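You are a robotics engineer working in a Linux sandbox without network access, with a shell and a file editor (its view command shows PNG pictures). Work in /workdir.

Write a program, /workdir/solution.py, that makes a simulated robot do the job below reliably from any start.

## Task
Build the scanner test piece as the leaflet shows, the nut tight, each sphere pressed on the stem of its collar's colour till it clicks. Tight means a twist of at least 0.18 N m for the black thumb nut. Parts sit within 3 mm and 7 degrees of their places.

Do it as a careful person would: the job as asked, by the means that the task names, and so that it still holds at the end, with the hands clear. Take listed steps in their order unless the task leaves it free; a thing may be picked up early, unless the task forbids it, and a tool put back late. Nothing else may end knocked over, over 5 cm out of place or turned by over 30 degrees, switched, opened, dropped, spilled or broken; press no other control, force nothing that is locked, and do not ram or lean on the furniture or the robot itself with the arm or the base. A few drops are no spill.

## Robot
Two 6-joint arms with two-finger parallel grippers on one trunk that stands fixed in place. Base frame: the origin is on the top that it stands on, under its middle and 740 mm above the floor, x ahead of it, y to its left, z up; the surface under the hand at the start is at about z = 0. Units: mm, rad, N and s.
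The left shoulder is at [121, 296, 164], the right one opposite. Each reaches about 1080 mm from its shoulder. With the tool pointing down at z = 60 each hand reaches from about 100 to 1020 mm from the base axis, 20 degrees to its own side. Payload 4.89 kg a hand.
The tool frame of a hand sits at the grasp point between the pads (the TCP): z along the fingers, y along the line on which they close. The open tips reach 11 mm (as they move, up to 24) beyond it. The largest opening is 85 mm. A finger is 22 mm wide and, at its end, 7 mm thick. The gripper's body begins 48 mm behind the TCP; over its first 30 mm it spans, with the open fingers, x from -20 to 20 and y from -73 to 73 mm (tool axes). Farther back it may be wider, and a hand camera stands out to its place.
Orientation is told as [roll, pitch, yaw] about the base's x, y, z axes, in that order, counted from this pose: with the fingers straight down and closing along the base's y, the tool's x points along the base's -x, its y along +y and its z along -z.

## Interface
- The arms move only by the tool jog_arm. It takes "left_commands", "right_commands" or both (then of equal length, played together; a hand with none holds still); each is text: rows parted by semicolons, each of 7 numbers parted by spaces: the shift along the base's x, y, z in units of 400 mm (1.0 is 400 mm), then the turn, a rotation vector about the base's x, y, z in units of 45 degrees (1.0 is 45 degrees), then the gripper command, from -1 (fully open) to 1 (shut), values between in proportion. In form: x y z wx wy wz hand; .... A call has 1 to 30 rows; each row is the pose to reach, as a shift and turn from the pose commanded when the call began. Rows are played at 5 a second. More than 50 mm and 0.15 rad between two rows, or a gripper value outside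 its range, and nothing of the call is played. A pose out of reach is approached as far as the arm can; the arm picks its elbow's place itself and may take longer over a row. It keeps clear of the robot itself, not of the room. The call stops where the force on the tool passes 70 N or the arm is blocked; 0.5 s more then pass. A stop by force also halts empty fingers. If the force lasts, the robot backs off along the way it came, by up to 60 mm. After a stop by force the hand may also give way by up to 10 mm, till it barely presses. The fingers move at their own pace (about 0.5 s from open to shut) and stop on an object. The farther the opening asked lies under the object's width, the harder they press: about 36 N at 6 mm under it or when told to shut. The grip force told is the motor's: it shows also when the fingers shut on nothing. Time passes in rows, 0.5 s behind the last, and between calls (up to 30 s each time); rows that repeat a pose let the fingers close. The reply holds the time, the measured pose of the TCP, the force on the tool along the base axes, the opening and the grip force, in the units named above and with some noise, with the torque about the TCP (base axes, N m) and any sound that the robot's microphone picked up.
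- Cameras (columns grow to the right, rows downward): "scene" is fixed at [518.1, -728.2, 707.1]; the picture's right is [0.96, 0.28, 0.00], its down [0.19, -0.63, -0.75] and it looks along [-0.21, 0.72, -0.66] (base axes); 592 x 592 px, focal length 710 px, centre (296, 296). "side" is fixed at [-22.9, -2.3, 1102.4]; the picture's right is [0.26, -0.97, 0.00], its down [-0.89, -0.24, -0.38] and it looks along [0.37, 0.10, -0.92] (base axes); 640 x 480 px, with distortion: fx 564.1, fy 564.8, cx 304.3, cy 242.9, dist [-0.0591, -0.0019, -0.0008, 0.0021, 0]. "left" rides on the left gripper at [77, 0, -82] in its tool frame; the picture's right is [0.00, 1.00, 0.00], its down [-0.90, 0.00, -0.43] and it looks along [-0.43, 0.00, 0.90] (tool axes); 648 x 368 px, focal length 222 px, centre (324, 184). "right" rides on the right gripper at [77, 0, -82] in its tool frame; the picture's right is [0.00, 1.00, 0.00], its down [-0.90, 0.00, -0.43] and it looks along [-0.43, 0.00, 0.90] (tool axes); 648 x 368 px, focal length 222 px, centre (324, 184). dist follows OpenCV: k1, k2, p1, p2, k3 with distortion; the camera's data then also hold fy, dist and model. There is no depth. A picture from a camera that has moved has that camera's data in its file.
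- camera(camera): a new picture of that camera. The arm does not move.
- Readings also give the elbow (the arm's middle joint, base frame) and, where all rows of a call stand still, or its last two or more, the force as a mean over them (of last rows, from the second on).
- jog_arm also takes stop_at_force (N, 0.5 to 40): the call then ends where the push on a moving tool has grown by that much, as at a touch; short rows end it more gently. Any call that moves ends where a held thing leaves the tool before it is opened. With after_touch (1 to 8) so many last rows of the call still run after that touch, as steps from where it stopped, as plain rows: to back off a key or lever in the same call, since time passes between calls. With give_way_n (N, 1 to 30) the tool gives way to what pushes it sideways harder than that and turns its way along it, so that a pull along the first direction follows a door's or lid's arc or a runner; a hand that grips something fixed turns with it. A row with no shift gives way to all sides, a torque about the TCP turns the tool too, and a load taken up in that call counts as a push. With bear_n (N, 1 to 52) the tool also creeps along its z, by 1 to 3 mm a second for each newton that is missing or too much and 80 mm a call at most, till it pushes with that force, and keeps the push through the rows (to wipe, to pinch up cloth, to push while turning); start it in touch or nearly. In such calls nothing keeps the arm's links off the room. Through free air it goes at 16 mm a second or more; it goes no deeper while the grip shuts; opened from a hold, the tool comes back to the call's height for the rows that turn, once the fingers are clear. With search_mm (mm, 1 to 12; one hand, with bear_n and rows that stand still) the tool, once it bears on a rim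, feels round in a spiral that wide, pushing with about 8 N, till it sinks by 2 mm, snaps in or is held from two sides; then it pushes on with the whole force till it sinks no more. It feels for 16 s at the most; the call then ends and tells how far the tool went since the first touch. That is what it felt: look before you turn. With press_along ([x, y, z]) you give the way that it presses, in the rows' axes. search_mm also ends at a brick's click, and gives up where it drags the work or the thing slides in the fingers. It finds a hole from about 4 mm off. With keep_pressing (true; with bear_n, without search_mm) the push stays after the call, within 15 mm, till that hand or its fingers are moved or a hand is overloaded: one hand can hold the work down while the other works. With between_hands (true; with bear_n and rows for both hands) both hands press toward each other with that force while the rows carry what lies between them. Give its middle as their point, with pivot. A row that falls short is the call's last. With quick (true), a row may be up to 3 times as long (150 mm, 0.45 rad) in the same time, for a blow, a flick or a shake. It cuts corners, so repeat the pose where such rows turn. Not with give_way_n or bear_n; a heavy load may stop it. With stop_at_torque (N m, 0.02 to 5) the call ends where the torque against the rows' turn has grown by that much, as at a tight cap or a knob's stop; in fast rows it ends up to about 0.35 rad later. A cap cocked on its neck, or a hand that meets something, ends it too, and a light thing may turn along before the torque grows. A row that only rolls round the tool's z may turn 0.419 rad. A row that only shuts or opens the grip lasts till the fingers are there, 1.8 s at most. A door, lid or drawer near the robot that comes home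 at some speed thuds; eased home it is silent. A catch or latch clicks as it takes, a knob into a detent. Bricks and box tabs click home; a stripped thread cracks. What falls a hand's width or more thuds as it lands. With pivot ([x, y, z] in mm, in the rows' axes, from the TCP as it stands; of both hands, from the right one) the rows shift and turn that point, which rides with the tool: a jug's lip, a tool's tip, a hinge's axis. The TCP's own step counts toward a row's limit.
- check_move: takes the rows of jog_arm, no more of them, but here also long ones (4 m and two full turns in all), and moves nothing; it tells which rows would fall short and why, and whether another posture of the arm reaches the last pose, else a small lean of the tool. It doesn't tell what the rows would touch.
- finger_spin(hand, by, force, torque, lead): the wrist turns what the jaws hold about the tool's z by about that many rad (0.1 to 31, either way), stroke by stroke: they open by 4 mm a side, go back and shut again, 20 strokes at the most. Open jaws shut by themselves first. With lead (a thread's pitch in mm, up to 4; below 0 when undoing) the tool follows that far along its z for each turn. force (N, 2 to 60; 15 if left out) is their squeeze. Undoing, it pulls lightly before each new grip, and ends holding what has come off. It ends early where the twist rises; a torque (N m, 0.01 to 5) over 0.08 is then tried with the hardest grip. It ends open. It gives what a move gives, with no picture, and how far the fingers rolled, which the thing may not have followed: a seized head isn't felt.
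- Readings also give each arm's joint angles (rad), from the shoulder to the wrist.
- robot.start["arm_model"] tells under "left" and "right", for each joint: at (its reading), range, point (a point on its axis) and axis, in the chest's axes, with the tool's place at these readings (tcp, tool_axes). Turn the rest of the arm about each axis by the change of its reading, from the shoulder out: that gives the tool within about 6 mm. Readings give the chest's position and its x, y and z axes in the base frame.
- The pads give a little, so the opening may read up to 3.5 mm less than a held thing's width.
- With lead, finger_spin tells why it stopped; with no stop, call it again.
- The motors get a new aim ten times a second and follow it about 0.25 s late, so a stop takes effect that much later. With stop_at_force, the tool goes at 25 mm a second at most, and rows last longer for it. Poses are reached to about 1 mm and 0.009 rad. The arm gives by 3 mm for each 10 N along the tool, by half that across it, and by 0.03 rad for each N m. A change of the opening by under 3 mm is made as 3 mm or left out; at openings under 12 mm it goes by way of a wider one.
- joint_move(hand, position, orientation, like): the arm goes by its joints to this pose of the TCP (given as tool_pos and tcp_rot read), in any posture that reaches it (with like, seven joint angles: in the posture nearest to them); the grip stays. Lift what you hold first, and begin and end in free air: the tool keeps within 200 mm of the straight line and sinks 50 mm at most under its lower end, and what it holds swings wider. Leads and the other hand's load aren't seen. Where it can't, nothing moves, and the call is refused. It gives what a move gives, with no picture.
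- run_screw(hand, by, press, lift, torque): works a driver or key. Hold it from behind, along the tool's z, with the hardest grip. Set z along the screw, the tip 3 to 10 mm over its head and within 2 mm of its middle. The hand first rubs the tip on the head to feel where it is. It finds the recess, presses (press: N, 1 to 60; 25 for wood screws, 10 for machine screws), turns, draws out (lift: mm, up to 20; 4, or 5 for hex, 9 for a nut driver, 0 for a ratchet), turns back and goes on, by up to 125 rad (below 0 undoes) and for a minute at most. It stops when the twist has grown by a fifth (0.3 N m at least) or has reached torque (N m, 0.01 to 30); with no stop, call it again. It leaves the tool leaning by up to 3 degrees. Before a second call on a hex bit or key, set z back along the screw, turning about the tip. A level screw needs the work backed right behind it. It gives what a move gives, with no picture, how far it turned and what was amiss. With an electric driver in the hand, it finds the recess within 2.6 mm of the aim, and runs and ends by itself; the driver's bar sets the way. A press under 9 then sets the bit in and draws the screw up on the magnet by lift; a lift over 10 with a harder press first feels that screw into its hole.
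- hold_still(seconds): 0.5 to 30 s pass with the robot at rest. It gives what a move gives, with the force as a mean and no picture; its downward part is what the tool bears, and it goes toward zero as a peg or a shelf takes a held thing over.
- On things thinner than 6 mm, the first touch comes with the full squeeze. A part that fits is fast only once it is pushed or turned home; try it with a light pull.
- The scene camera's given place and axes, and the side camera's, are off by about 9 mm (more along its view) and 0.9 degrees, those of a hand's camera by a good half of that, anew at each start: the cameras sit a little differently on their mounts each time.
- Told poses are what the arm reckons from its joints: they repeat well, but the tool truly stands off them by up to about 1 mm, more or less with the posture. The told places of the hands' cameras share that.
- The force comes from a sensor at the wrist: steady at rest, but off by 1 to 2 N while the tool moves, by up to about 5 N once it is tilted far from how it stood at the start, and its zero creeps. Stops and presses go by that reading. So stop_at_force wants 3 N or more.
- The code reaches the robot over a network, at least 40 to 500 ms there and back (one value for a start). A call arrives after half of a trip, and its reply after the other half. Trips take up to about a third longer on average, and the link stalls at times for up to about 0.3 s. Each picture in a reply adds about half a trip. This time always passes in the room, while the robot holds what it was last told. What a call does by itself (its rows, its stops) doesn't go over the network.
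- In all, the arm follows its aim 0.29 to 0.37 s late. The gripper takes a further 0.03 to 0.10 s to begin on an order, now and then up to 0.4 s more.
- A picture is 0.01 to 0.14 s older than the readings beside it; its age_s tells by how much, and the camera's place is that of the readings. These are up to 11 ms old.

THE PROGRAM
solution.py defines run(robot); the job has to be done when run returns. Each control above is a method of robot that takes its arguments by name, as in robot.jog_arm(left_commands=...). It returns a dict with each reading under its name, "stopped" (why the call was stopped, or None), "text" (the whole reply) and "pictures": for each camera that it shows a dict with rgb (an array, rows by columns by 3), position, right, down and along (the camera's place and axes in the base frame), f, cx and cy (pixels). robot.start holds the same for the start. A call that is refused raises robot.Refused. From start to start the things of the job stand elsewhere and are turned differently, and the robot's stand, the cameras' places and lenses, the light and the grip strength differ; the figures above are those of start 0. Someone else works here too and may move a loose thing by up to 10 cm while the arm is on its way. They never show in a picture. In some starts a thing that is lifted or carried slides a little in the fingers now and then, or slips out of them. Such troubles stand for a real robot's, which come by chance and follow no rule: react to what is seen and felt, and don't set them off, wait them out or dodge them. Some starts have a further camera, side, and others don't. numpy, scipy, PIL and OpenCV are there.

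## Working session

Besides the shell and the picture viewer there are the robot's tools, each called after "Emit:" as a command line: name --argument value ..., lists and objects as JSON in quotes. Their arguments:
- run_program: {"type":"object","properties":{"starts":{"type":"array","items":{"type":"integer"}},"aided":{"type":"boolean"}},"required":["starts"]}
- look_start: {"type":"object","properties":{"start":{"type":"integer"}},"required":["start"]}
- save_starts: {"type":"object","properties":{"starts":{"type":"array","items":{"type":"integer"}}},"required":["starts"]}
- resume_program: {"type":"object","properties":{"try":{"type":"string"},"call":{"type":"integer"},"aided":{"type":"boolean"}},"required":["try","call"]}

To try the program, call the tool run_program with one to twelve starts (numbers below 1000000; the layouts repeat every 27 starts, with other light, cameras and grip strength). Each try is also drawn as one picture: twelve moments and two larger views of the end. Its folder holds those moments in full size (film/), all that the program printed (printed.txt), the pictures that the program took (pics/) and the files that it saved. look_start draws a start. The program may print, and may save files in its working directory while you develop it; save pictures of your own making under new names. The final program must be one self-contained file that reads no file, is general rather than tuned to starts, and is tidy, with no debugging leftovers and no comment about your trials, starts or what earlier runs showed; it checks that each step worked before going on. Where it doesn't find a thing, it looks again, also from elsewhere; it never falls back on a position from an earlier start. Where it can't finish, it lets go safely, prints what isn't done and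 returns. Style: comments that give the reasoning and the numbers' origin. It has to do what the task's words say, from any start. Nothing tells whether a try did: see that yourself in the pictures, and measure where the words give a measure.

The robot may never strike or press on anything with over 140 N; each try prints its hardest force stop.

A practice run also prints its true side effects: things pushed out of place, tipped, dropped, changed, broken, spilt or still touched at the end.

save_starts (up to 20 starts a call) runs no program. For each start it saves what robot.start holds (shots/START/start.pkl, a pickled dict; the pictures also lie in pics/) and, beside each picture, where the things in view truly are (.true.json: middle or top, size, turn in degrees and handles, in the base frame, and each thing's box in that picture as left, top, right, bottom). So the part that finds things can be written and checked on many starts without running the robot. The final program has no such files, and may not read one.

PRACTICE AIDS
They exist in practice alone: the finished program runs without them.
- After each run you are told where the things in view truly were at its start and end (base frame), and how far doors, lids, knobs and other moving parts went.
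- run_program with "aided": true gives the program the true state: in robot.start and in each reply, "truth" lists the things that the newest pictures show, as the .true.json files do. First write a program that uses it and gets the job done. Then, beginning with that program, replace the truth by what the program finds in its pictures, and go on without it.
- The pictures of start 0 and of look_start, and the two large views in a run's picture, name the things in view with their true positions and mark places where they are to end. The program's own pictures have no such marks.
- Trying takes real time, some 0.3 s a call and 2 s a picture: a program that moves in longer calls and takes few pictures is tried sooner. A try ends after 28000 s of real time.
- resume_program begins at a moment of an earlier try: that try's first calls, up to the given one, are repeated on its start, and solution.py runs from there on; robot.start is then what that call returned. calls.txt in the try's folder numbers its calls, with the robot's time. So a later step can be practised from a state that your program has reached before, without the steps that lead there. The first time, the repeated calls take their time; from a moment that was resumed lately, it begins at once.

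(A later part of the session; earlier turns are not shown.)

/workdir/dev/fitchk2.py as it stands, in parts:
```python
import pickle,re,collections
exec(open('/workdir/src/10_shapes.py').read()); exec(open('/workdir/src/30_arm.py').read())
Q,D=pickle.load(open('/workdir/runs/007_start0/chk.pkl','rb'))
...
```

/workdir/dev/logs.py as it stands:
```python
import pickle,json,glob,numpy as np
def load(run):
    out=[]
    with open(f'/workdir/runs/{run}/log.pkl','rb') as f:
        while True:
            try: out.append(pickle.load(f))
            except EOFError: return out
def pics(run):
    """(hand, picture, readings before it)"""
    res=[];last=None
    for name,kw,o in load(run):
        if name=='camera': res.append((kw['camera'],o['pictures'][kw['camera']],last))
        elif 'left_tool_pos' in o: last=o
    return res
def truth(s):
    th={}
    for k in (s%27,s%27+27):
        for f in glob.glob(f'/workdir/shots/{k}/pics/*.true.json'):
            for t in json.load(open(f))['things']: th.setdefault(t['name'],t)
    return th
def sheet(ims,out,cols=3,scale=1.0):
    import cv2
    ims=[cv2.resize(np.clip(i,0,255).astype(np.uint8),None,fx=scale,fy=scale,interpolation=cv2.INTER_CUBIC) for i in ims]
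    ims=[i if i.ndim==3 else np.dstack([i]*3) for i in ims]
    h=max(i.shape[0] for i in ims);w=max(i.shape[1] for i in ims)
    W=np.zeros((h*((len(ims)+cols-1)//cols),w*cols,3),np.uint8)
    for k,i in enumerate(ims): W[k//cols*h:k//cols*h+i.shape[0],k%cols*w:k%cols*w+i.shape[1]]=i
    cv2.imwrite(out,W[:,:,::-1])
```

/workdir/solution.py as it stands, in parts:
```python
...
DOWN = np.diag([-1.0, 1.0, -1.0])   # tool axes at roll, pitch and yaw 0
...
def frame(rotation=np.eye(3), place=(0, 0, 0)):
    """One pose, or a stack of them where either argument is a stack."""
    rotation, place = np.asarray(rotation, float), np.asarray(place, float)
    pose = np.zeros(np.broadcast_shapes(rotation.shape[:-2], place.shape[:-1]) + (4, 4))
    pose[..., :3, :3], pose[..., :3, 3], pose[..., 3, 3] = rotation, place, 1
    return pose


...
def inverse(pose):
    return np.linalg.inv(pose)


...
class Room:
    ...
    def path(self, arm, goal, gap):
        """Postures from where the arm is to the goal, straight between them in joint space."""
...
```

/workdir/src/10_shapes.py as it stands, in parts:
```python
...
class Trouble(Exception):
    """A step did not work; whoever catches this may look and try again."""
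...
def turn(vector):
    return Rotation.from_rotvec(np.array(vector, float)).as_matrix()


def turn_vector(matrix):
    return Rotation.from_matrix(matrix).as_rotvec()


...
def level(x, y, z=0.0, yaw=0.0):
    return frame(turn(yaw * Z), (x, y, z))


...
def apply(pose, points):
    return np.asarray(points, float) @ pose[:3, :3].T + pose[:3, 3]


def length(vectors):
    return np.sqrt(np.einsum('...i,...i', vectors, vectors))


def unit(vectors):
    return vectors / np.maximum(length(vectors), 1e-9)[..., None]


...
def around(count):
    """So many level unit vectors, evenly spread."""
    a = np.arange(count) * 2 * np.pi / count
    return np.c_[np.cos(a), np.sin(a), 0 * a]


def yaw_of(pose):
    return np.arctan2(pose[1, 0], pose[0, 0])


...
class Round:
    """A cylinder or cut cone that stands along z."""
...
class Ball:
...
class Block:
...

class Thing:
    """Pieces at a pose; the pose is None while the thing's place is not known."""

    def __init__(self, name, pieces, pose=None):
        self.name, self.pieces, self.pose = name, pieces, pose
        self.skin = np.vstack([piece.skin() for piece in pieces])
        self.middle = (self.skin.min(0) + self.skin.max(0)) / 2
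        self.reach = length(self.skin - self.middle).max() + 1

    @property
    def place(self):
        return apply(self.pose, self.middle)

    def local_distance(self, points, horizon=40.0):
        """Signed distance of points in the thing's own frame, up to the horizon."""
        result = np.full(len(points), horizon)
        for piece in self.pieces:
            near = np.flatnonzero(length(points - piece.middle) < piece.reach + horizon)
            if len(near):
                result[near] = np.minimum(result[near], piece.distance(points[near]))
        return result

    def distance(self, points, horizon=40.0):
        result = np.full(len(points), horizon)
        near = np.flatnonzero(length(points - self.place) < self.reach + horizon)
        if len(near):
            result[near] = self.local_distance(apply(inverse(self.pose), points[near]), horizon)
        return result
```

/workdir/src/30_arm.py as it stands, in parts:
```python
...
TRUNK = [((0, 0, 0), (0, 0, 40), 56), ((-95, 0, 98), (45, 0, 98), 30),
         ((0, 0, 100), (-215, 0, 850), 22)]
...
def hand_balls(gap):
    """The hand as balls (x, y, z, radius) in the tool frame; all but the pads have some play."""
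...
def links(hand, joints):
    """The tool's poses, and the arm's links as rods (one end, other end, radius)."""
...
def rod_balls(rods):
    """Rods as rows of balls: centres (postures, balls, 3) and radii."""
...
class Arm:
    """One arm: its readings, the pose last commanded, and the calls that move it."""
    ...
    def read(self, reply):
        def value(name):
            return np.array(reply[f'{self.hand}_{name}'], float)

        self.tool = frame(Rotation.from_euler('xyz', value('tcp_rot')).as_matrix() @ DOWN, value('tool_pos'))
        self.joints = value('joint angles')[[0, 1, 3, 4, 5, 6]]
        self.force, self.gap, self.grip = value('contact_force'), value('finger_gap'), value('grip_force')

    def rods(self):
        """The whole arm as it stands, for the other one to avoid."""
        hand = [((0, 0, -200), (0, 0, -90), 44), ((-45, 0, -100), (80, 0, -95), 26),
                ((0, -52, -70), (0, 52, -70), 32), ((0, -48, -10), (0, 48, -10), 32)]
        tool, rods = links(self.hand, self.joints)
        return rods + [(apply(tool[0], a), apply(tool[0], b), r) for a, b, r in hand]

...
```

```bash
cd /workdir && cat > dev/t3.py <<'E'
import sys; sys.path[:0]=['/workdir','/workdir/dev']
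from solution import *; from logs import *
np.set_printoptions(precision=3,suppress=True,linewidth=200)
for s in range(0,40,2):
    d=pickle.load(open(f'shots/{s}/start.pkl','rb')); row=[]
    for h in ('left','right'):
        P=d['pictures'][h]; tool=frame(Rotation.from_euler('xyz',d[h+'_tcp_rot']).as_matrix()@DOWN,d[h+'_tool_pos'])
        M=inverse(tool)@frame(np.c_[P['right'],P['down'],P['along']],P['position']); row+=[M[:3,3].round(1),M[:3,2],M[:3,0],P['f']]
    print(s,*row)
print(P['position'],P['right'])
for h,P,o in pics('010_start1'):
    tool=frame(Rotation.from_euler('xyz',o[h+'_tcp_rot']).as_matrix()@DOWN,o[h+'_tool_pos'])
    M=inverse(tool)@frame(np.c_[P['right'],P['down'],P['along']],P['position']); print(h,M[:3,3].round(1),M[:3,2],P['age_s'])
E
python3 dev/t3.py
```

```text
0 [ 77.2  -0.7 -81.1] [-0.43  -0.001  0.903] [-0.     1.     0.001] 222.4 [ 76.6  -0.3 -81.7] [-0.43  -0.     0.903] [0. 1. 0.] 222.4
2 [ 76.8  -1.1 -80.5] [-0.432  0.001  0.902] [ 0.001  1.    -0.   ] 222.4 [ 76.3   0.1 -81.9] [-0.431  0.002  0.902] [-0.     1.    -0.002] 222.4
4 [ 77.4   1.3 -81. ] [-0.431 -0.     0.902] [-0.001  1.     0.   ] 222.4 [ 76.9  -0.3 -81.1] [-0.431 -0.001  0.902] [-0.001  1.     0.   ] 222.4
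6 [ 77.3   0.7 -81.1] [-0.43  -0.001  0.903] [-0.001  1.     0.   ] 222.4 [ 77.2  -0.5 -81.6] [-0.43   0.     0.903] [ 0.  1. -0.] 222.4
8 [ 75.7   0.  -80.6] [-0.43   0.     0.903] [-0.  1. -0.] 222.4 [ 77.    0.6 -81.6] [-0.429  0.001  0.903] [-0.     1.    -0.001] 222.4
10 [ 77.2  -1.2 -80.7] [-0.431 -0.     0.902] [0.001 1.    0.001] 222.4 [ 76.3   0.2 -81.8] [-0.431 -0.002  0.902] [0.001 1.    0.002] 222.4
12 [ 78.    0.4 -80.8] [-0.43   0.002  0.903] [ 0.     1.    -0.001] 222.4 [ 77.1  -0.5 -81.7] [-0.431  0.001  0.902] [ 0.001  1.    -0.001] 222.4
14 [ 75.8   0.1 -80.8] [-0.43  -0.002  0.903] [-0.001  1.     0.002] 222.4 [ 77.2   0.6 -81.7] [-0.429 -0.002  0.903] [-0.001  1.     0.002] 222.4
16 [ 78.1  -0.3 -81.1] [-0.43  -0.001  0.903] [-0.001  1.     0.001] 222.4 [ 76.8  -0.6 -81.7] [-0.43   0.     0.903] [0.001 1.    0.   ] 222.4
18 [ 76.   -0.6 -81. ] [-0.431  0.     0.902] [-0.  1. -0.] 222.4 [ 76.7   0.6 -81.7] [-0.43  -0.     0.903] [-0.001  1.    -0.   ] 222.4
20 [ 76.   -0.8 -77.9] [-0.43   0.001  0.903] [0.002 1.    0.   ] 222.4 [ 76.5  -0.2 -81.6] [-0.43   0.001  0.903] [ 0.002  1.    -0.001] 222.4
22 [ 76.5  -0.8 -81.2] [-0.431  0.001  0.902] [ 0.001  1.    -0.   ] 222.4 [ 76.8   0.  -81.4] [-0.432 -0.     0.902] [0. 1. 0.] 222.4
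24 [ 75.7   0.9 -80.9] [-0.429 -0.002  0.903] [-0.002  1.     0.001] 222.4 [ 77.3   0.4 -81.8] [-0.429 -0.002  0.903] [-0.002  1.     0.001] 222.4
26 [ 76.6  -0.7 -81. ] [-0.43  -0.     0.903] [0. 1. 0.] 222.4 [ 76.4   0.2 -81.9] [-0.43  -0.     0.903] [-0.  1.  0.] 222.4
28 [ 75.8  -0.8 -81. ] [-0.43   0.002  0.903] [ 0.     1.    -0.002] 222.4 [ 76.6   0.4 -81.8] [-0.431  0.002  0.902] [ 0.     1.    -0.002] 222.4
30 [ 77.8   0.3 -80.4] [-0.431  0.001  0.902] [0.001 1.    0.   ] 222.4 [ 77.1  -0.5 -81.4] [-0.431  0.001  0.902] [ 0.002  1.    -0.   ] 222.4
32 [ 76.4  -0.8 -80.9] [-0.43   0.     0.903] [ 0.  1. -0.] 222.4 [ 76.4   0.3 -81.5] [-0.43   0.001  0.903] [ 0.001  1.    -0.001] 222.4
34 [ 77.8  -0.6 -81. ] [-0.432 -0.002  0.902] [-0.001  1.     0.001] 222.4 [ 76.7  -0.5 -82.1] [-0.431 -0.001  0.902] [-0.001  1.     0.001] 222.4
36 [ 76.   -0.5 -80.7] [-0.43  -0.     0.903] [0. 1. 0.] 222.4 [ 77.    0.2 -81.6] [-0.43  -0.     0.903] [0. 1. 0.] 222.4
38 [ 76.    0.7 -80.4] [-0.43  -0.001  0.903] [-0.001  1.     0.   ] 222.4 [ 77.5   0.3 -81.7] [-0.429  0.     0.903] [-0.001  1.    -0.   ] 222.4
[ 488.8 -198.2  409.5] [-0.001  1.     0.   ]
left [ 76.4  -0.7 -80.8] [-0.431 -0.001  0.902] 0.045
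left [ 76.1  -0.6 -80.9] [-0.429 -0.002  0.903] 0.027
left [ 75.9   0.8 -81.3] [-0.431 -0.002  0.902] 0.048
left [ 77.7  -0.8 -80.7] [-0.43   0.001  0.903] 0.046
left [ 76.1  -0.9 -81.4] [-0.43   0.     0.903] 0.037
left [ 76.2  -0.8 -81.2] [-0.429 -0.001  0.903] 0.038
right [ 76.9   0.4 -81.7] [-0.431 -0.001  0.903] 0.044
right [ 76.6   0.2 -81.7] [-0.429  0.001  0.903] 0.037
right [ 76.6  -0.4 -81.7] [-0.431  0.001  0.903] 0.015
right [ 77.1   0.4 -81.5] [-0.431 -0.002  0.902] 0.029
right [ 76.9   0.5 -81.8] [-0.43  -0.001  0.903] 0.037
right [ 76.4   0.5 -82. ] [-0.428 -0.001  0.904] 0.029
```

```bash
cd /workdir && python3 - <<'E'
import re
p='src/10_shapes.py'; s=open(p).read()
s=s.replace('''class Thing:
    """Pieces at a pose;''','''class Hole:
    """The rim of a round or square hole in a face that looks up (+1) or down (-1)."""
    colour, reach = None, -np.inf

    def __init__(self, radius, height, facing=1, square=False):
        self.middle, self.facing, out = height * Z, facing, around(16)
        self.rim, self.ways = radius * out + self.middle, np.cross(Z, out)
        if square:
            out = np.repeat(around(4), 4, 0)
            self.ways = np.cross(Z, out)
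            self.rim = radius * (out + np.tile((-0.66, -0.22, 0.22, 0.66), 4)[:, None] * self.ways) + self.middle

    def skin(self):
        return np.zeros((0, 3))

    def edges(self, eye):
        count = 16 if self.facing * unit(eye - self.middle)[2] > 0.3 else 0
        return self.rim[:count], self.ways[:count], np.zeros(count, bool)


class Thing:
    """Pieces at a pose;''')
open(p,'w').write(s)
E
cat > src/15_kit.py <<'E'


# ----------------------------------------------------------------- the kit
# Sizes were measured in calibrated close-ups and by touch. Each part's frame
# has its origin in the middle of its underside, and z up as it is to be built.

OTHER, TABLE, LIGHT, DARK, RED, ORANGE, YELLOW, GREEN, BLUE, HIDDEN = range(10)

BASE_TOP, BOARD_TOP = 23.0, 8.0
DOTS = np.c_[[(-112, 4), (-70, -48), (-66, 62), (-20, 57), (10, 20), (22, 65), (66, 55), (70, -50),
              (108, -6)], np.full(9, BASE_TOP + 0.3)]
POST, PIN = (-35.0, 0.0), (48.0, 0.0)
POST_TOP, STUD_TOP, PIN_TOP, SOCKET_TOP = 53.0, 69.0, 34.0, 40.5
# For each colour: its socket on the base, the stem's length, the sphere's radius.
COLOURS = {'red': (RED, (105, -55), 54, 12.5), 'yellow': (YELLOW, (-105, -55), 72, 15.0),
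           'green': (GREEN, (105, 55), 90, 17.5), 'blue': (BLUE, (-105, 55), 108, 20.0)}
STEM_FOOT, STEM_PIN, COLLAR, COLLAR_RADIUS = 18.0, 6.0, 8.0, 9.0
LEAFLET_LEAN = frame(turn(np.radians(30) * Y))


def make_base():
    pieces = [Block(130, 80, 0, BASE_TOP), Block(6, 6, BASE_TOP, POST_TOP, at=POST),
              Round(4, POST_TOP, STUD_TOP, at=POST), Round(6, BASE_TOP, PIN_TOP, at=PIN)]
    return Thing('base', pieces + [Round(10.5, BASE_TOP, SOCKET_TOP, at=at) for _, at, _, _ in COLOURS.values()])


def make_board(with_holders):
    pieces = [Block(130, 115, 0, BOARD_TOP)]
    if with_holders:
        pieces += [Round(9, BOARD_TOP, 24, at=(85, y)) for y in (-81, -27, 27, 81)]
    return Thing('board', pieces)


def make_leaflet(half_width=210):
    """The leaflet and its prop, as a slab that leans back from the middle of its front edge."""
    return Thing('leaflet', [Block(85, half_width, 0, 306, at=(85, 0))])


class Part(Thing):
    """A loose part of the test piece.

    seat: its pose on the base; entry: how far above that it meets what takes it;
    width and grip_height: where the pads are to hold it.
    """

    def __init__(self, name, kind, pieces, colour, seat, entry, width, grip_height):
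        super().__init__(name, pieces)
        self.kind, self.colour, self.seat, self.entry = kind, colour, level(*seat), entry
        self.width, self.grip_point = width, grip_height * Z
        self.built = False


def make_parts():
    """The parts in the leaflet's order; within a step the low ones first, to keep the hand clear."""
    parts = []
    for k, (size, width) in enumerate((('large', 56), ('medium', 44), ('small', 32))):
        z = BASE_TOP + 10 * k
        parts.append(Part(f'{size} step plate', 'plate', [Block(width / 2, width / 2, 0, 10), Hole(6.8, 9.3, square=True)],
                          DARK, (*POST, z), STUD_TOP - z, width, 6.5))
    parts.append(Part('thumb nut', 'nut', [Round(14, 5, 17, DARK), Round(8, 0, 5), Hole(4.5, 17)],
                      DARK, (*POST, POST_TOP), STUD_TOP - POST_TOP, 28, 11))
    parts.append(Part('cone', 'cone', [Round(20, 0, 9, ORANGE), Round(20, 9, 44, ORANGE, top_radius=5)],
                      ORANGE, (*PIN, BASE_TOP), PIN_TOP - BASE_TOP, 40, 6.5))
    for name, (colour, at, tall, _) in COLOURS.items():
        pieces = [Round(7.5, STEM_FOOT, tall - STEM_PIN, colour), Round(5, 0, STEM_FOOT),
                  Round(2.7, tall - STEM_PIN, tall)]
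        parts.append(Part(f'{name} stem', 'stem', pieces, colour, (*at, BASE_TOP),
                          SOCKET_TOP - BASE_TOP, 15, tall - 21))
    for name, (colour, at, tall, radius) in COLOURS.items():
        neck = COLLAR + radius - np.sqrt(radius ** 2 - COLLAR_RADIUS ** 2)
        pieces = [Ball(radius, COLLAR + radius, LIGHT), Round(COLLAR_RADIUS, 0, neck, colour)]
        parts.append(Part(f'{name} sphere', 'sphere', pieces, colour, (*at, BASE_TOP + tall - STEM_PIN),
                          STEM_PIN, 2 * radius, COLLAR + radius))
    return parts
E
cat > src/40_vision.py <<'E'


# ---------------------------------------------------------------- pictures

# The hand camera in the tool frame: the picture's right, down and line of sight.
CAMERA = frame(np.c_[Y, (-0.9026, 0, -0.4305), (-0.4305, 0, 0.9026)], (77, 0, -82))
TABLE_GREEN = np.array([0.748, 1.0, 0.929])   # the table's colour under white light
HUES = {RED: (-20, 12), ORANGE: (12, 35), YELLOW: (35, 70), GREEN: (105, 160), BLUE: (195, 245)}


def sample(image, pixels, nearest=False, outside=0):
    """The image at pixel places of any shape."""
    flat = np.reshape(pixels, (-1, 2)).astype(np.float32)
    rows = np.resize(flat, (len(flat) // 1024 + 1, 1024, 2))   # remap wants under 32767 a side
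    values = cv2.remap(image, rows, None, cv2.INTER_NEAREST if nearest else cv2.INTER_LINEAR,
                       borderValue=outside)
    return values.reshape(rows.size // 2, -1)[:len(flat)].reshape(np.shape(pixels)[:-1] + image.shape[2:])


def flat_grid(xs, ys, z):
    return np.stack(np.broadcast_arrays(np.asarray(xs, float)[None], np.asarray(ys, float)[:, None], z), -1)


class View:
    """A hand camera's picture, balanced to white, with a colour label for each pixel."""

    def __init__(self, arm, picture, rods):
        self.arm, self.gap, self.rods, self.rgb = arm, arm.gap, rods, picture['rgb']
        axes = np.c_[picture['right'], picture['down'], picture['along']]
        self.told = frame(Rotation.from_matrix(axes).as_matrix(), picture['position'])
        self.tool = arm.tool.copy()
        self.focal, self.centre = picture['f'], np.array([picture['cx'], picture['cy']]) - 0.5
        self.develop()

    def develop(self):
        """Applies what is known so far of the camera's mount and colour cast."""
        self.pose = self.told @ self.arm.mount
        self.place, self.world = self.pose[:3, 3], inverse(self.pose)
        self.image = cv2.GaussianBlur((self.rgb / self.arm.cast).astype(np.float32), (0, 0), 0.6)
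        hue, saturation, value = cv2.split(cv2.cvtColor(self.image, cv2.COLOR_RGB2HSV))
        self.labels = np.where((saturation < 0.13) & (value > 95), LIGHT, OTHER).astype(np.uint8)
        self.labels[(value < 95) & (saturation * value < 22)] = DARK
        self.labels[(abs(hue - 165) < 25) & (abs(saturation - 0.3) < 0.15) & (value > 50)] = TABLE
        for label, (low, high) in HUES.items():
            self.labels[((hue - low) % 360 < high - low) & (saturation > 0.48) & (value > 50)] = label
        self.slopes = [cv2.Sobel(self.image, -1, dx, 1 - dx, scale=1 / 8) for dx in (1, 0)]
        centres, radii = rod_balls(self.rods)
        self.paint_balls(centres[0], radii)
        balls = hand_balls(self.gap)
        balls = balls[(balls[:, 2] > -95) & (balls[:, 0] < 30)]   # the rest is beside the lens
        self.paint_balls(apply(self.tool, balls[:, :3]), balls[:, 3] + 1.5)

    def project(self, points):
        local = apply(self.world, points)
        ahead = local[..., 2:]
        return np.where(ahead > 5, self.focal * local[..., :2] / np.maximum(ahead, 5) + self.centre, -9999.0)

    def paint(self, labels, points):
        """Marks the convex hull of the points as hidden."""
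        pixels = self.project(points)
        pixels = pixels[pixels[:, 0] > -9999]
        if len(pixels) > 2:
            cv2.fillConvexPoly(labels, cv2.convexHull(np.rint(pixels).astype(np.int32)), HIDDEN)

    def paint_balls(self, centres, radii):
        shell = Ball(1.08, 0).skin()   # its hull is about as large as the unit ball
        for centre, radius in zip(centres, radii):
            self.paint(self.labels, centre + radius * shell)

    def without(self, things, grow=2.0):
        """The labels with these things blanked out."""
        labels = self.labels.copy()
        for thing in things:
            for piece in thing.pieces:
                skin = piece.skin()
                self.paint(labels, apply(thing.pose, skin + grow * np.sign(np.round(skin - piece.middle, 3))))
        return labels

    def label_at(self, points, labels=None):
        return sample(self.labels if labels is None else labels, self.project(points), True, HIDDEN)


def colour_cast(views):
    """The camera's tint, from the table, which fills much of these pictures."""
    rgb = np.vstack([view.rgb[::4, ::4].reshape(-1, 3) for view in views]) + 1.0
    ratios = rgb / rgb[:, 1:2]
    table = (rgb[:, 1] > 90) & (abs(ratios - TABLE_GREEN).max(1) < 0.12)
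    if table.mean() < 0.05:
        raise Trouble('the table was not seen')
    return np.median(ratios[table], 0) / TABLE_GREEN


# ----------------------------------------------------- the room and the base

CELL = 2.5   # of the plan views, mm
PLAN_X, PLAN_Y = np.arange(0, 900, CELL), np.arange(-750, 950, CELL)


def plan_view(views, z):
    """For each label, the share of the views that show it at each cell of a level plane."""
    seen = np.array([view.label_at(flat_grid(PLAN_X, PLAN_Y, z)) for view in views])
    count = np.sum(seen != HIDDEN, 0)
    return [(np.sum(seen == label, 0) / np.maximum(count, 1)).astype(np.float32) for label in range(HIDDEN)]


def best_rectangle(inside, outside, half, yaws, where, rim=10):
    """The pose at which a rectangle holds most of one map, and a rim round it most of another."""
    best = (-np.inf, None)
    size = [int(round(h / CELL)) * 2 + 1 for h in half]
    for yaw in yaws:
        # Turn the maps, so that the rectangle is upright and its sums are box filters.
        pose = level(*np.mean(where, 1), 0, yaw)
        reach = np.arange(-(r := length(np.ptp(where, axis=1)) / 2 + max(half) + rim), r, CELL)
        grid = apply(pose, flat_grid(reach, reach, 0))
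        cells = (grid[..., :2] - (PLAN_X[0], PLAN_Y[0])) / CELL

        def band(values, wide, narrow):
            sums = [cv2.boxFilter(values, -1, (size[0] + 2 * n, size[1] + 2 * n), normalize=False) for n in (wide, narrow)]
            areas = [(size[0] + 2 * n) * (size[1] + 2 * n) for n in (wide, narrow)]
            return (sums[0] - sums[1]) / (areas[0] - areas[1])

        cells_wide = int(rim / CELL)
        inner = sample(inside, cells)
        score = (band(inner, 0, -cells_wide) + band(sample(outside, cells), cells_wide, 0)
                 + cv2.blur(inner, size) / 2)
        score[np.any((grid[..., :2] < np.min(where, 1)) | (grid[..., :2] > np.max(where, 1)), -1)] = -np.inf
        at = np.unravel_index(np.argmax(score), score.shape)
        if score[at] > best[0]:
            best = (score[at], level(*grid[at], yaw))
    return best


def dots_seen(view, base_pose, radius, labels=None):
    """The white dots found within so many mm of where the base's pose puts them, as (numbers, pixels)."""
    step, half = 0.5, 7.0
    near, far = np.arange(-half, half + 0.1, step), np.arange(-half - radius, half + radius + 0.1, step)
    disc = np.clip(0.5 + (3 - length(flat_grid(near, near, 0))) / 1.2, 0, 1).astype(np.float32)
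    numbers, pixels = [], []
    for number, dot in enumerate(DOTS):
        patch = sample(view.image, view.project(apply(base_pose, dot + flat_grid(far, far, 0)))).min(2)
        match = cv2.matchTemplate(patch, disc, cv2.TM_CCOEFF_NORMED)
        row, column = np.unravel_index(np.argmax(match[1:-1, 1:-1]), np.subtract(match.shape, 2)) + np.array([1, 1])
        # The peak's place between the cells, from a parabola through its neighbours.
        peak = [at + (a - c) / (2 * min(a - 2 * b + c, -1e-6)) for at, (a, b, c) in
                ((column, match[row, column - 1:column + 2]), (row, match[row - 1:row + 2, column]))]
        point = apply(base_pose, dot + (*(step * np.array(peak) - radius), 0))
        if (match[row, column] > 0.85 and np.ptp(patch[row:row + len(near), column:column + len(near)]) > 40
                and np.all(view.label_at(point + 4 * around(4), labels) != HIDDEN)):
            numbers.append(number)
            pixels.append(view.project(point))
    return np.array(numbers, int), np.reshape(pixels, (-1, 2))


def nudge(values):
    return frame(turn(values[3:]), values[:3])


def calibrate(views, base_pose):
    """Fits the base's pose and this hand's camera mount to the dots in its views; returns the pose."""
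    arm = views[0].arm
    for radius in (16, 6, 2.5):
        seen = [dots_seen(view, base_pose, radius) for view in views]
        if sum(len(numbers) >= 3 for numbers, _ in seen) < 3:
            raise Trouble('too few of the dots on the base were seen')

        def misses(x):
            pose, rows = base_pose @ level(*x[6:8], 0, x[8]), [x[:6] / (10, 10, 10, 0.02, 0.02, 0.02) * 0.3]
            for view, (numbers, pixels) in zip(views, seen):
                local = apply(inverse(view.told @ nudge(x[:6])) @ pose, DOTS[numbers])
                rows.append((view.focal * local[:, :2] / local[:, 2:] + view.centre - pixels).ravel())
            return np.concatenate(rows)

        start = np.r_[arm.mount[:3, 3], turn_vector(arm.mount[:3, :3]), 0, 0, 0]
        x = least_squares(misses, start, loss='soft_l1', f_scale=0.3, x_scale='jac').x
        arm.mount, arm.misses = nudge(x[:6]), misses(x)[6:]
        base_pose = base_pose @ level(*x[6:8], 0, x[8])
        for view in views:
            view.develop()
    return base_pose


def find_base(views):
    """The base's pose to a few mm: a dark slab, turned so that the rings have their colours."""
    shares = plan_view(views, BASE_TOP)
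    _, pose = best_rectangle(shares[DARK], 1 - shares[DARK] - shares[OTHER], (130, 80), np.radians(range(0, 180, 3)),
                             ((120, 520), (-250, 250)))

    def rings(pose):
        near = flat_grid(np.arange(-22, 23, 2), np.arange(-22, 23, 2), 0)
        return sum(sample(shares[colour], (apply(pose, near + (*at, 0))[..., :2] - (PLAN_X[0], PLAN_Y[0])) / CELL).sum()
                   for colour, at, _, _ in COLOURS.values())

    return max((pose, pose @ level(0, 0, 0, np.pi)), key=rings)
E
sed -i 's/        self.load = None   # (part.*/&\n        self.mount, self.cast = np.eye(4), np.ones(3)   # its camera: error of the told pose, and tint/' src/30_arm.py
cat > dev/lib.py <<'E'
import sys,glob,types,time
sys.path[:0]=['/workdir/dev']
from logs import *
def build(): return ''.join(open(f).read() for f in sorted(glob.glob('/workdir/src/*.py')))
open('/tmp/sol_dev.py','w').write(build()); sys.path.insert(0,'/tmp')
import sol_dev as S
from sol_dev import *
np.set_printoptions(precision=2,suppress=True,linewidth=200)
class R0:
    def __init__(s,start): s.start=start
def views_of(run,limit=None):
    L=load(run); arms={h:Arm(R0(L[0][2]),h) for h in ('left','right')}; V=[]
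    for name,kw,o in L:
        if name=='camera':
            a=arms[kw['camera']]; b=arms['left' if a.hand=='right' else 'right']
            V.append(View(a,o['pictures'][a.hand],links(a.hand,a.joints)[1][:5]+b.rods()+TRUNK))
            if len(V)==limit: break
        elif 'left_tool_pos' in o:
            for a in arms.values(): a.read(o)
    return arms,V
PAL=np.array([(128,128,128),(90,170,140),(255,255,255),(0,0,0),(255,0,0),(255,128,0),(255,255,0),(0,255,0),(0,0,255),(200,0,200)],np.uint8)
E
cat > dev/t4.py <<'E'
from lib import *
for s in range(9):
  for mode in (0,1):
    arms,V=views_of(f'010_start{s}'); T=truth(s); t=time.time()
    for a in arms.values(): a.cast=colour_cast([v for v in V if v.arm is a])
    for v in V:
        if mode: v.told=v.tool@CAMERA
        v.develop()
    b=find_base(V); out=[s,mode,T['test piece base']['centre'][:2],T['test piece base']['yaw'],b[:2,3],round(np.degrees(yaw_of(b)))]
    for a in arms.values():
        p=calibrate([v for v in V if v.arm is a],b)
        out+=['|',p[:2,3],round(np.degrees(yaw_of(p)),1),a.mount[:3,3].round(1),np.degrees(turn_vector(a.mount[:3,:3])).round(1),len(a.misses)//2,round(a.misses.std(),2)]
    print(*out,round(time.time()-t,1))
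    if s==3 and mode==0: sheet([PAL[v.labels] for v in V],'/workdir/v/a.png',scale=0.9)
E
cd dev && python3 t4.py
```

```text
0 0 [286.0, 19.0] 10.0 [287.26  21.  ] 12 | [284.96  18.21] 10.2 [-0.4 -3.1 -3.9] [-0.2  0.1  0.2] 33 0.2 | [286.52  18.8 ] 10.3 [-0.2 -2.8  4.7] [-0.  -0.2  0. ] 27 0.06 2.9
0 1 [286.0, 19.0] 10.0 [287.26  21.  ] 12 | [285.23  19.2 ] 10.2 [ 0.1 -2.7 -2.9] [0.  0.1 0.2] 33 0.14 | [286.49  19.1 ] 10.2 [-0.6 -1.9  5.7] [ 0.3 -0.2  0.1] 26 0.11 2.8
1 0 [325.0, 69.0] -91.0 [322.66  69.84] -90 | [325.26  67.48] -90.7 [-2.9  0.   3. ] [-0.1 -0.1  0. ] 37 0.06 | [324.25  69.27] -90.6 [-2.5  4.7 -0.1] [-0.   0.  -0.1] 24 0.1 2.9
1 1 [325.0, 69.0] -91.0 [322.66  72.34] -90 | [324.92  68.55] -90.7 [-2.9 -0.5  3.9] [-0.2 -0.1  0.1] 38 0.11 | [324.35  69.14] -90.6 [-2.5  5.9  0.3] [ 0.2  0.  -0.1] 24 0.13 2.9
2 0 [292.0, 9.0] -144.0 [294.61   9.17] -144 | [292.24   8.25] -143.7 [-2.1 -1.5 -6.7] [0.1 0.6 0.3] 31 0.1 | [293.16  10.24] -143.7 [-0.6 -0.5 -3.1] [-0.5  0.4  0.5] 30 0.08 2.9
2 1 [292.0, 9.0] -144.0 [291.11   9.72] -144 | [291.53   9.07] -143.7 [-2.5 -1.  -5.7] [0.3 0.7 0.3] 32 0.18 | [292.56   9.45] -143.7 [-1.3 -0.9 -2.8] [-0.6  0.5  0.5] 30 0.22 3.0
3 0 [252.0, 30.0] -25.0 [251.69  30.58] -24 | [253.24  31.03] -25.0 [-0.3  3.4  4.5] [ 0.4 -0.4 -0.1] 30 0.14 | [251.31  30.03] -25.0 [-1.7 -1.2 -2.7] [ 0.1  0.2 -0.2] 25 0.05 3.0
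3 1 [252.0, 30.0] -25.0 [251.69  30.58] -24 | [253.08  29.83] -25.0 [-0.5  4.   5.8] [ 0.6 -0.4 -0. ] 30 0.16 | [252.05  30.21] -25.0 [-0.7 -0.9 -2.7] [ 0.2  0.1 -0.2] 25 0.12 2.8
4 0 [310.0, 94.0] -28.0 [305.75  95.01] -30 | [309.94  94.77] -28.3 [ 0.8  2.  -9.1] [-0.   0.2  0. ] 38 0.07 | [310.22  94.1 ] -28.4 [  2.3   0.5 -12.5] [-0.2 -0.3 -0.2] 24 0.11 2.9
4 1 [310.0, 94.0] -28.0 [305.75  95.01] -30 | [310.15  94.05] -28.2 [ 0.9  1.7 -8.2] [0.  0.2 0. ] 38 0.06 | [310.62  94.39] -28.4 [  2.   -0.3 -11.7] [-0.3 -0.3 -0.1] 24 0.1 2.8
5 0 [279.0, 6.0] -8.0 [277.81   4.31] -9 | [277.61   6.59] -8.2 [0.7 6.8 4.9] [-0.  -0.1 -0.1] 29 0.13 | [278.62   5.8 ] -8.2 [ 1.2 -3.  -1.4] [-0.1  0.2 -0.2] 30 0.09 2.9
5 1 [279.0, 6.0] -8.0 [277.81   4.31] -9 | [278.94   5.83] -8.2 [0.7 6.2 6.1] [-0.  -0.1 -0.1] 29 0.13 | [278.79   6.12] -8.2 [ 0.7 -2.8 -1.1] [ 0.   0.2 -0.2] 30 0.13 3.0
6 0 [335.0, 109.0] -112.0 [329.55 113.25] -114 | [334.95 109.79] -112.4 [-13.7   1.   -9.4] [ 0.6 -0.1  0.5] 36 0.07 | [334.35 108.64] -112.4 [-2.1 -4.4 -1.2] [ 0.1  0.1 -0.3] 23 0.07 2.9
6 1 [335.0, 109.0] -112.0 [331.5  113.24] -111 | [335.58 109.35] -112.4 [-13.9   0.8  -8.4] [ 0.6 -0.   0.4] 35 0.22 | [334.79 109.12] -112.5 [-2.4 -4.4 -1. ] [ 0.1  0.1 -0.2] 23 0.06 2.9
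7 0 [344.0, 64.0] -178.0 [344.04  63.69] -177 | [344.86  64.32] -178.2 [-3.1  0.3 -5.2] [ 0.3 -0.1 -0.1] 35 0.11 | [344.86  64.31] -178.3 [ 2.7  0.6 13.4] [ 0.  -0.3 -0. ] 23 0.11 2.9
7 1 [344.0, 64.0] -178.0 [343.91  66.19] -177 | [344.2  65.5] -178.1 [-3.1 -0.5 -4.2] [ 0.3 -0.  -0.2] 35 0.17 | [344.46  64.29] -178.3 [ 1.7  1.8 13.7] [ 0.3 -0.1 -0. ] 23 0.12 2.9
8 0 [221.0, 65.0] -106.0 [221.15  65.15] -105 | [222.14  65.07] -106.3 [5.1 0.6 5.9] [ 0.1 -0.3 -0. ] 29 0.1 | [220.84  65.42] -106.3 [-2.4 -2.7  5. ] [ 0.1 -0.4  0.5] 25 0.1 2.7
8 1 [221.0, 65.0] -106.0 [221.15  65.15] -105 | [221.    64.99] -106.4 [5.  1.3 7. ] [ 0.3 -0.3  0. ] 29 0.1 | [220.95  64.87] -106.3 [-2.2 -3.3  4.7] [-0.  -0.5  0.4] 25 0.09 2.9
```

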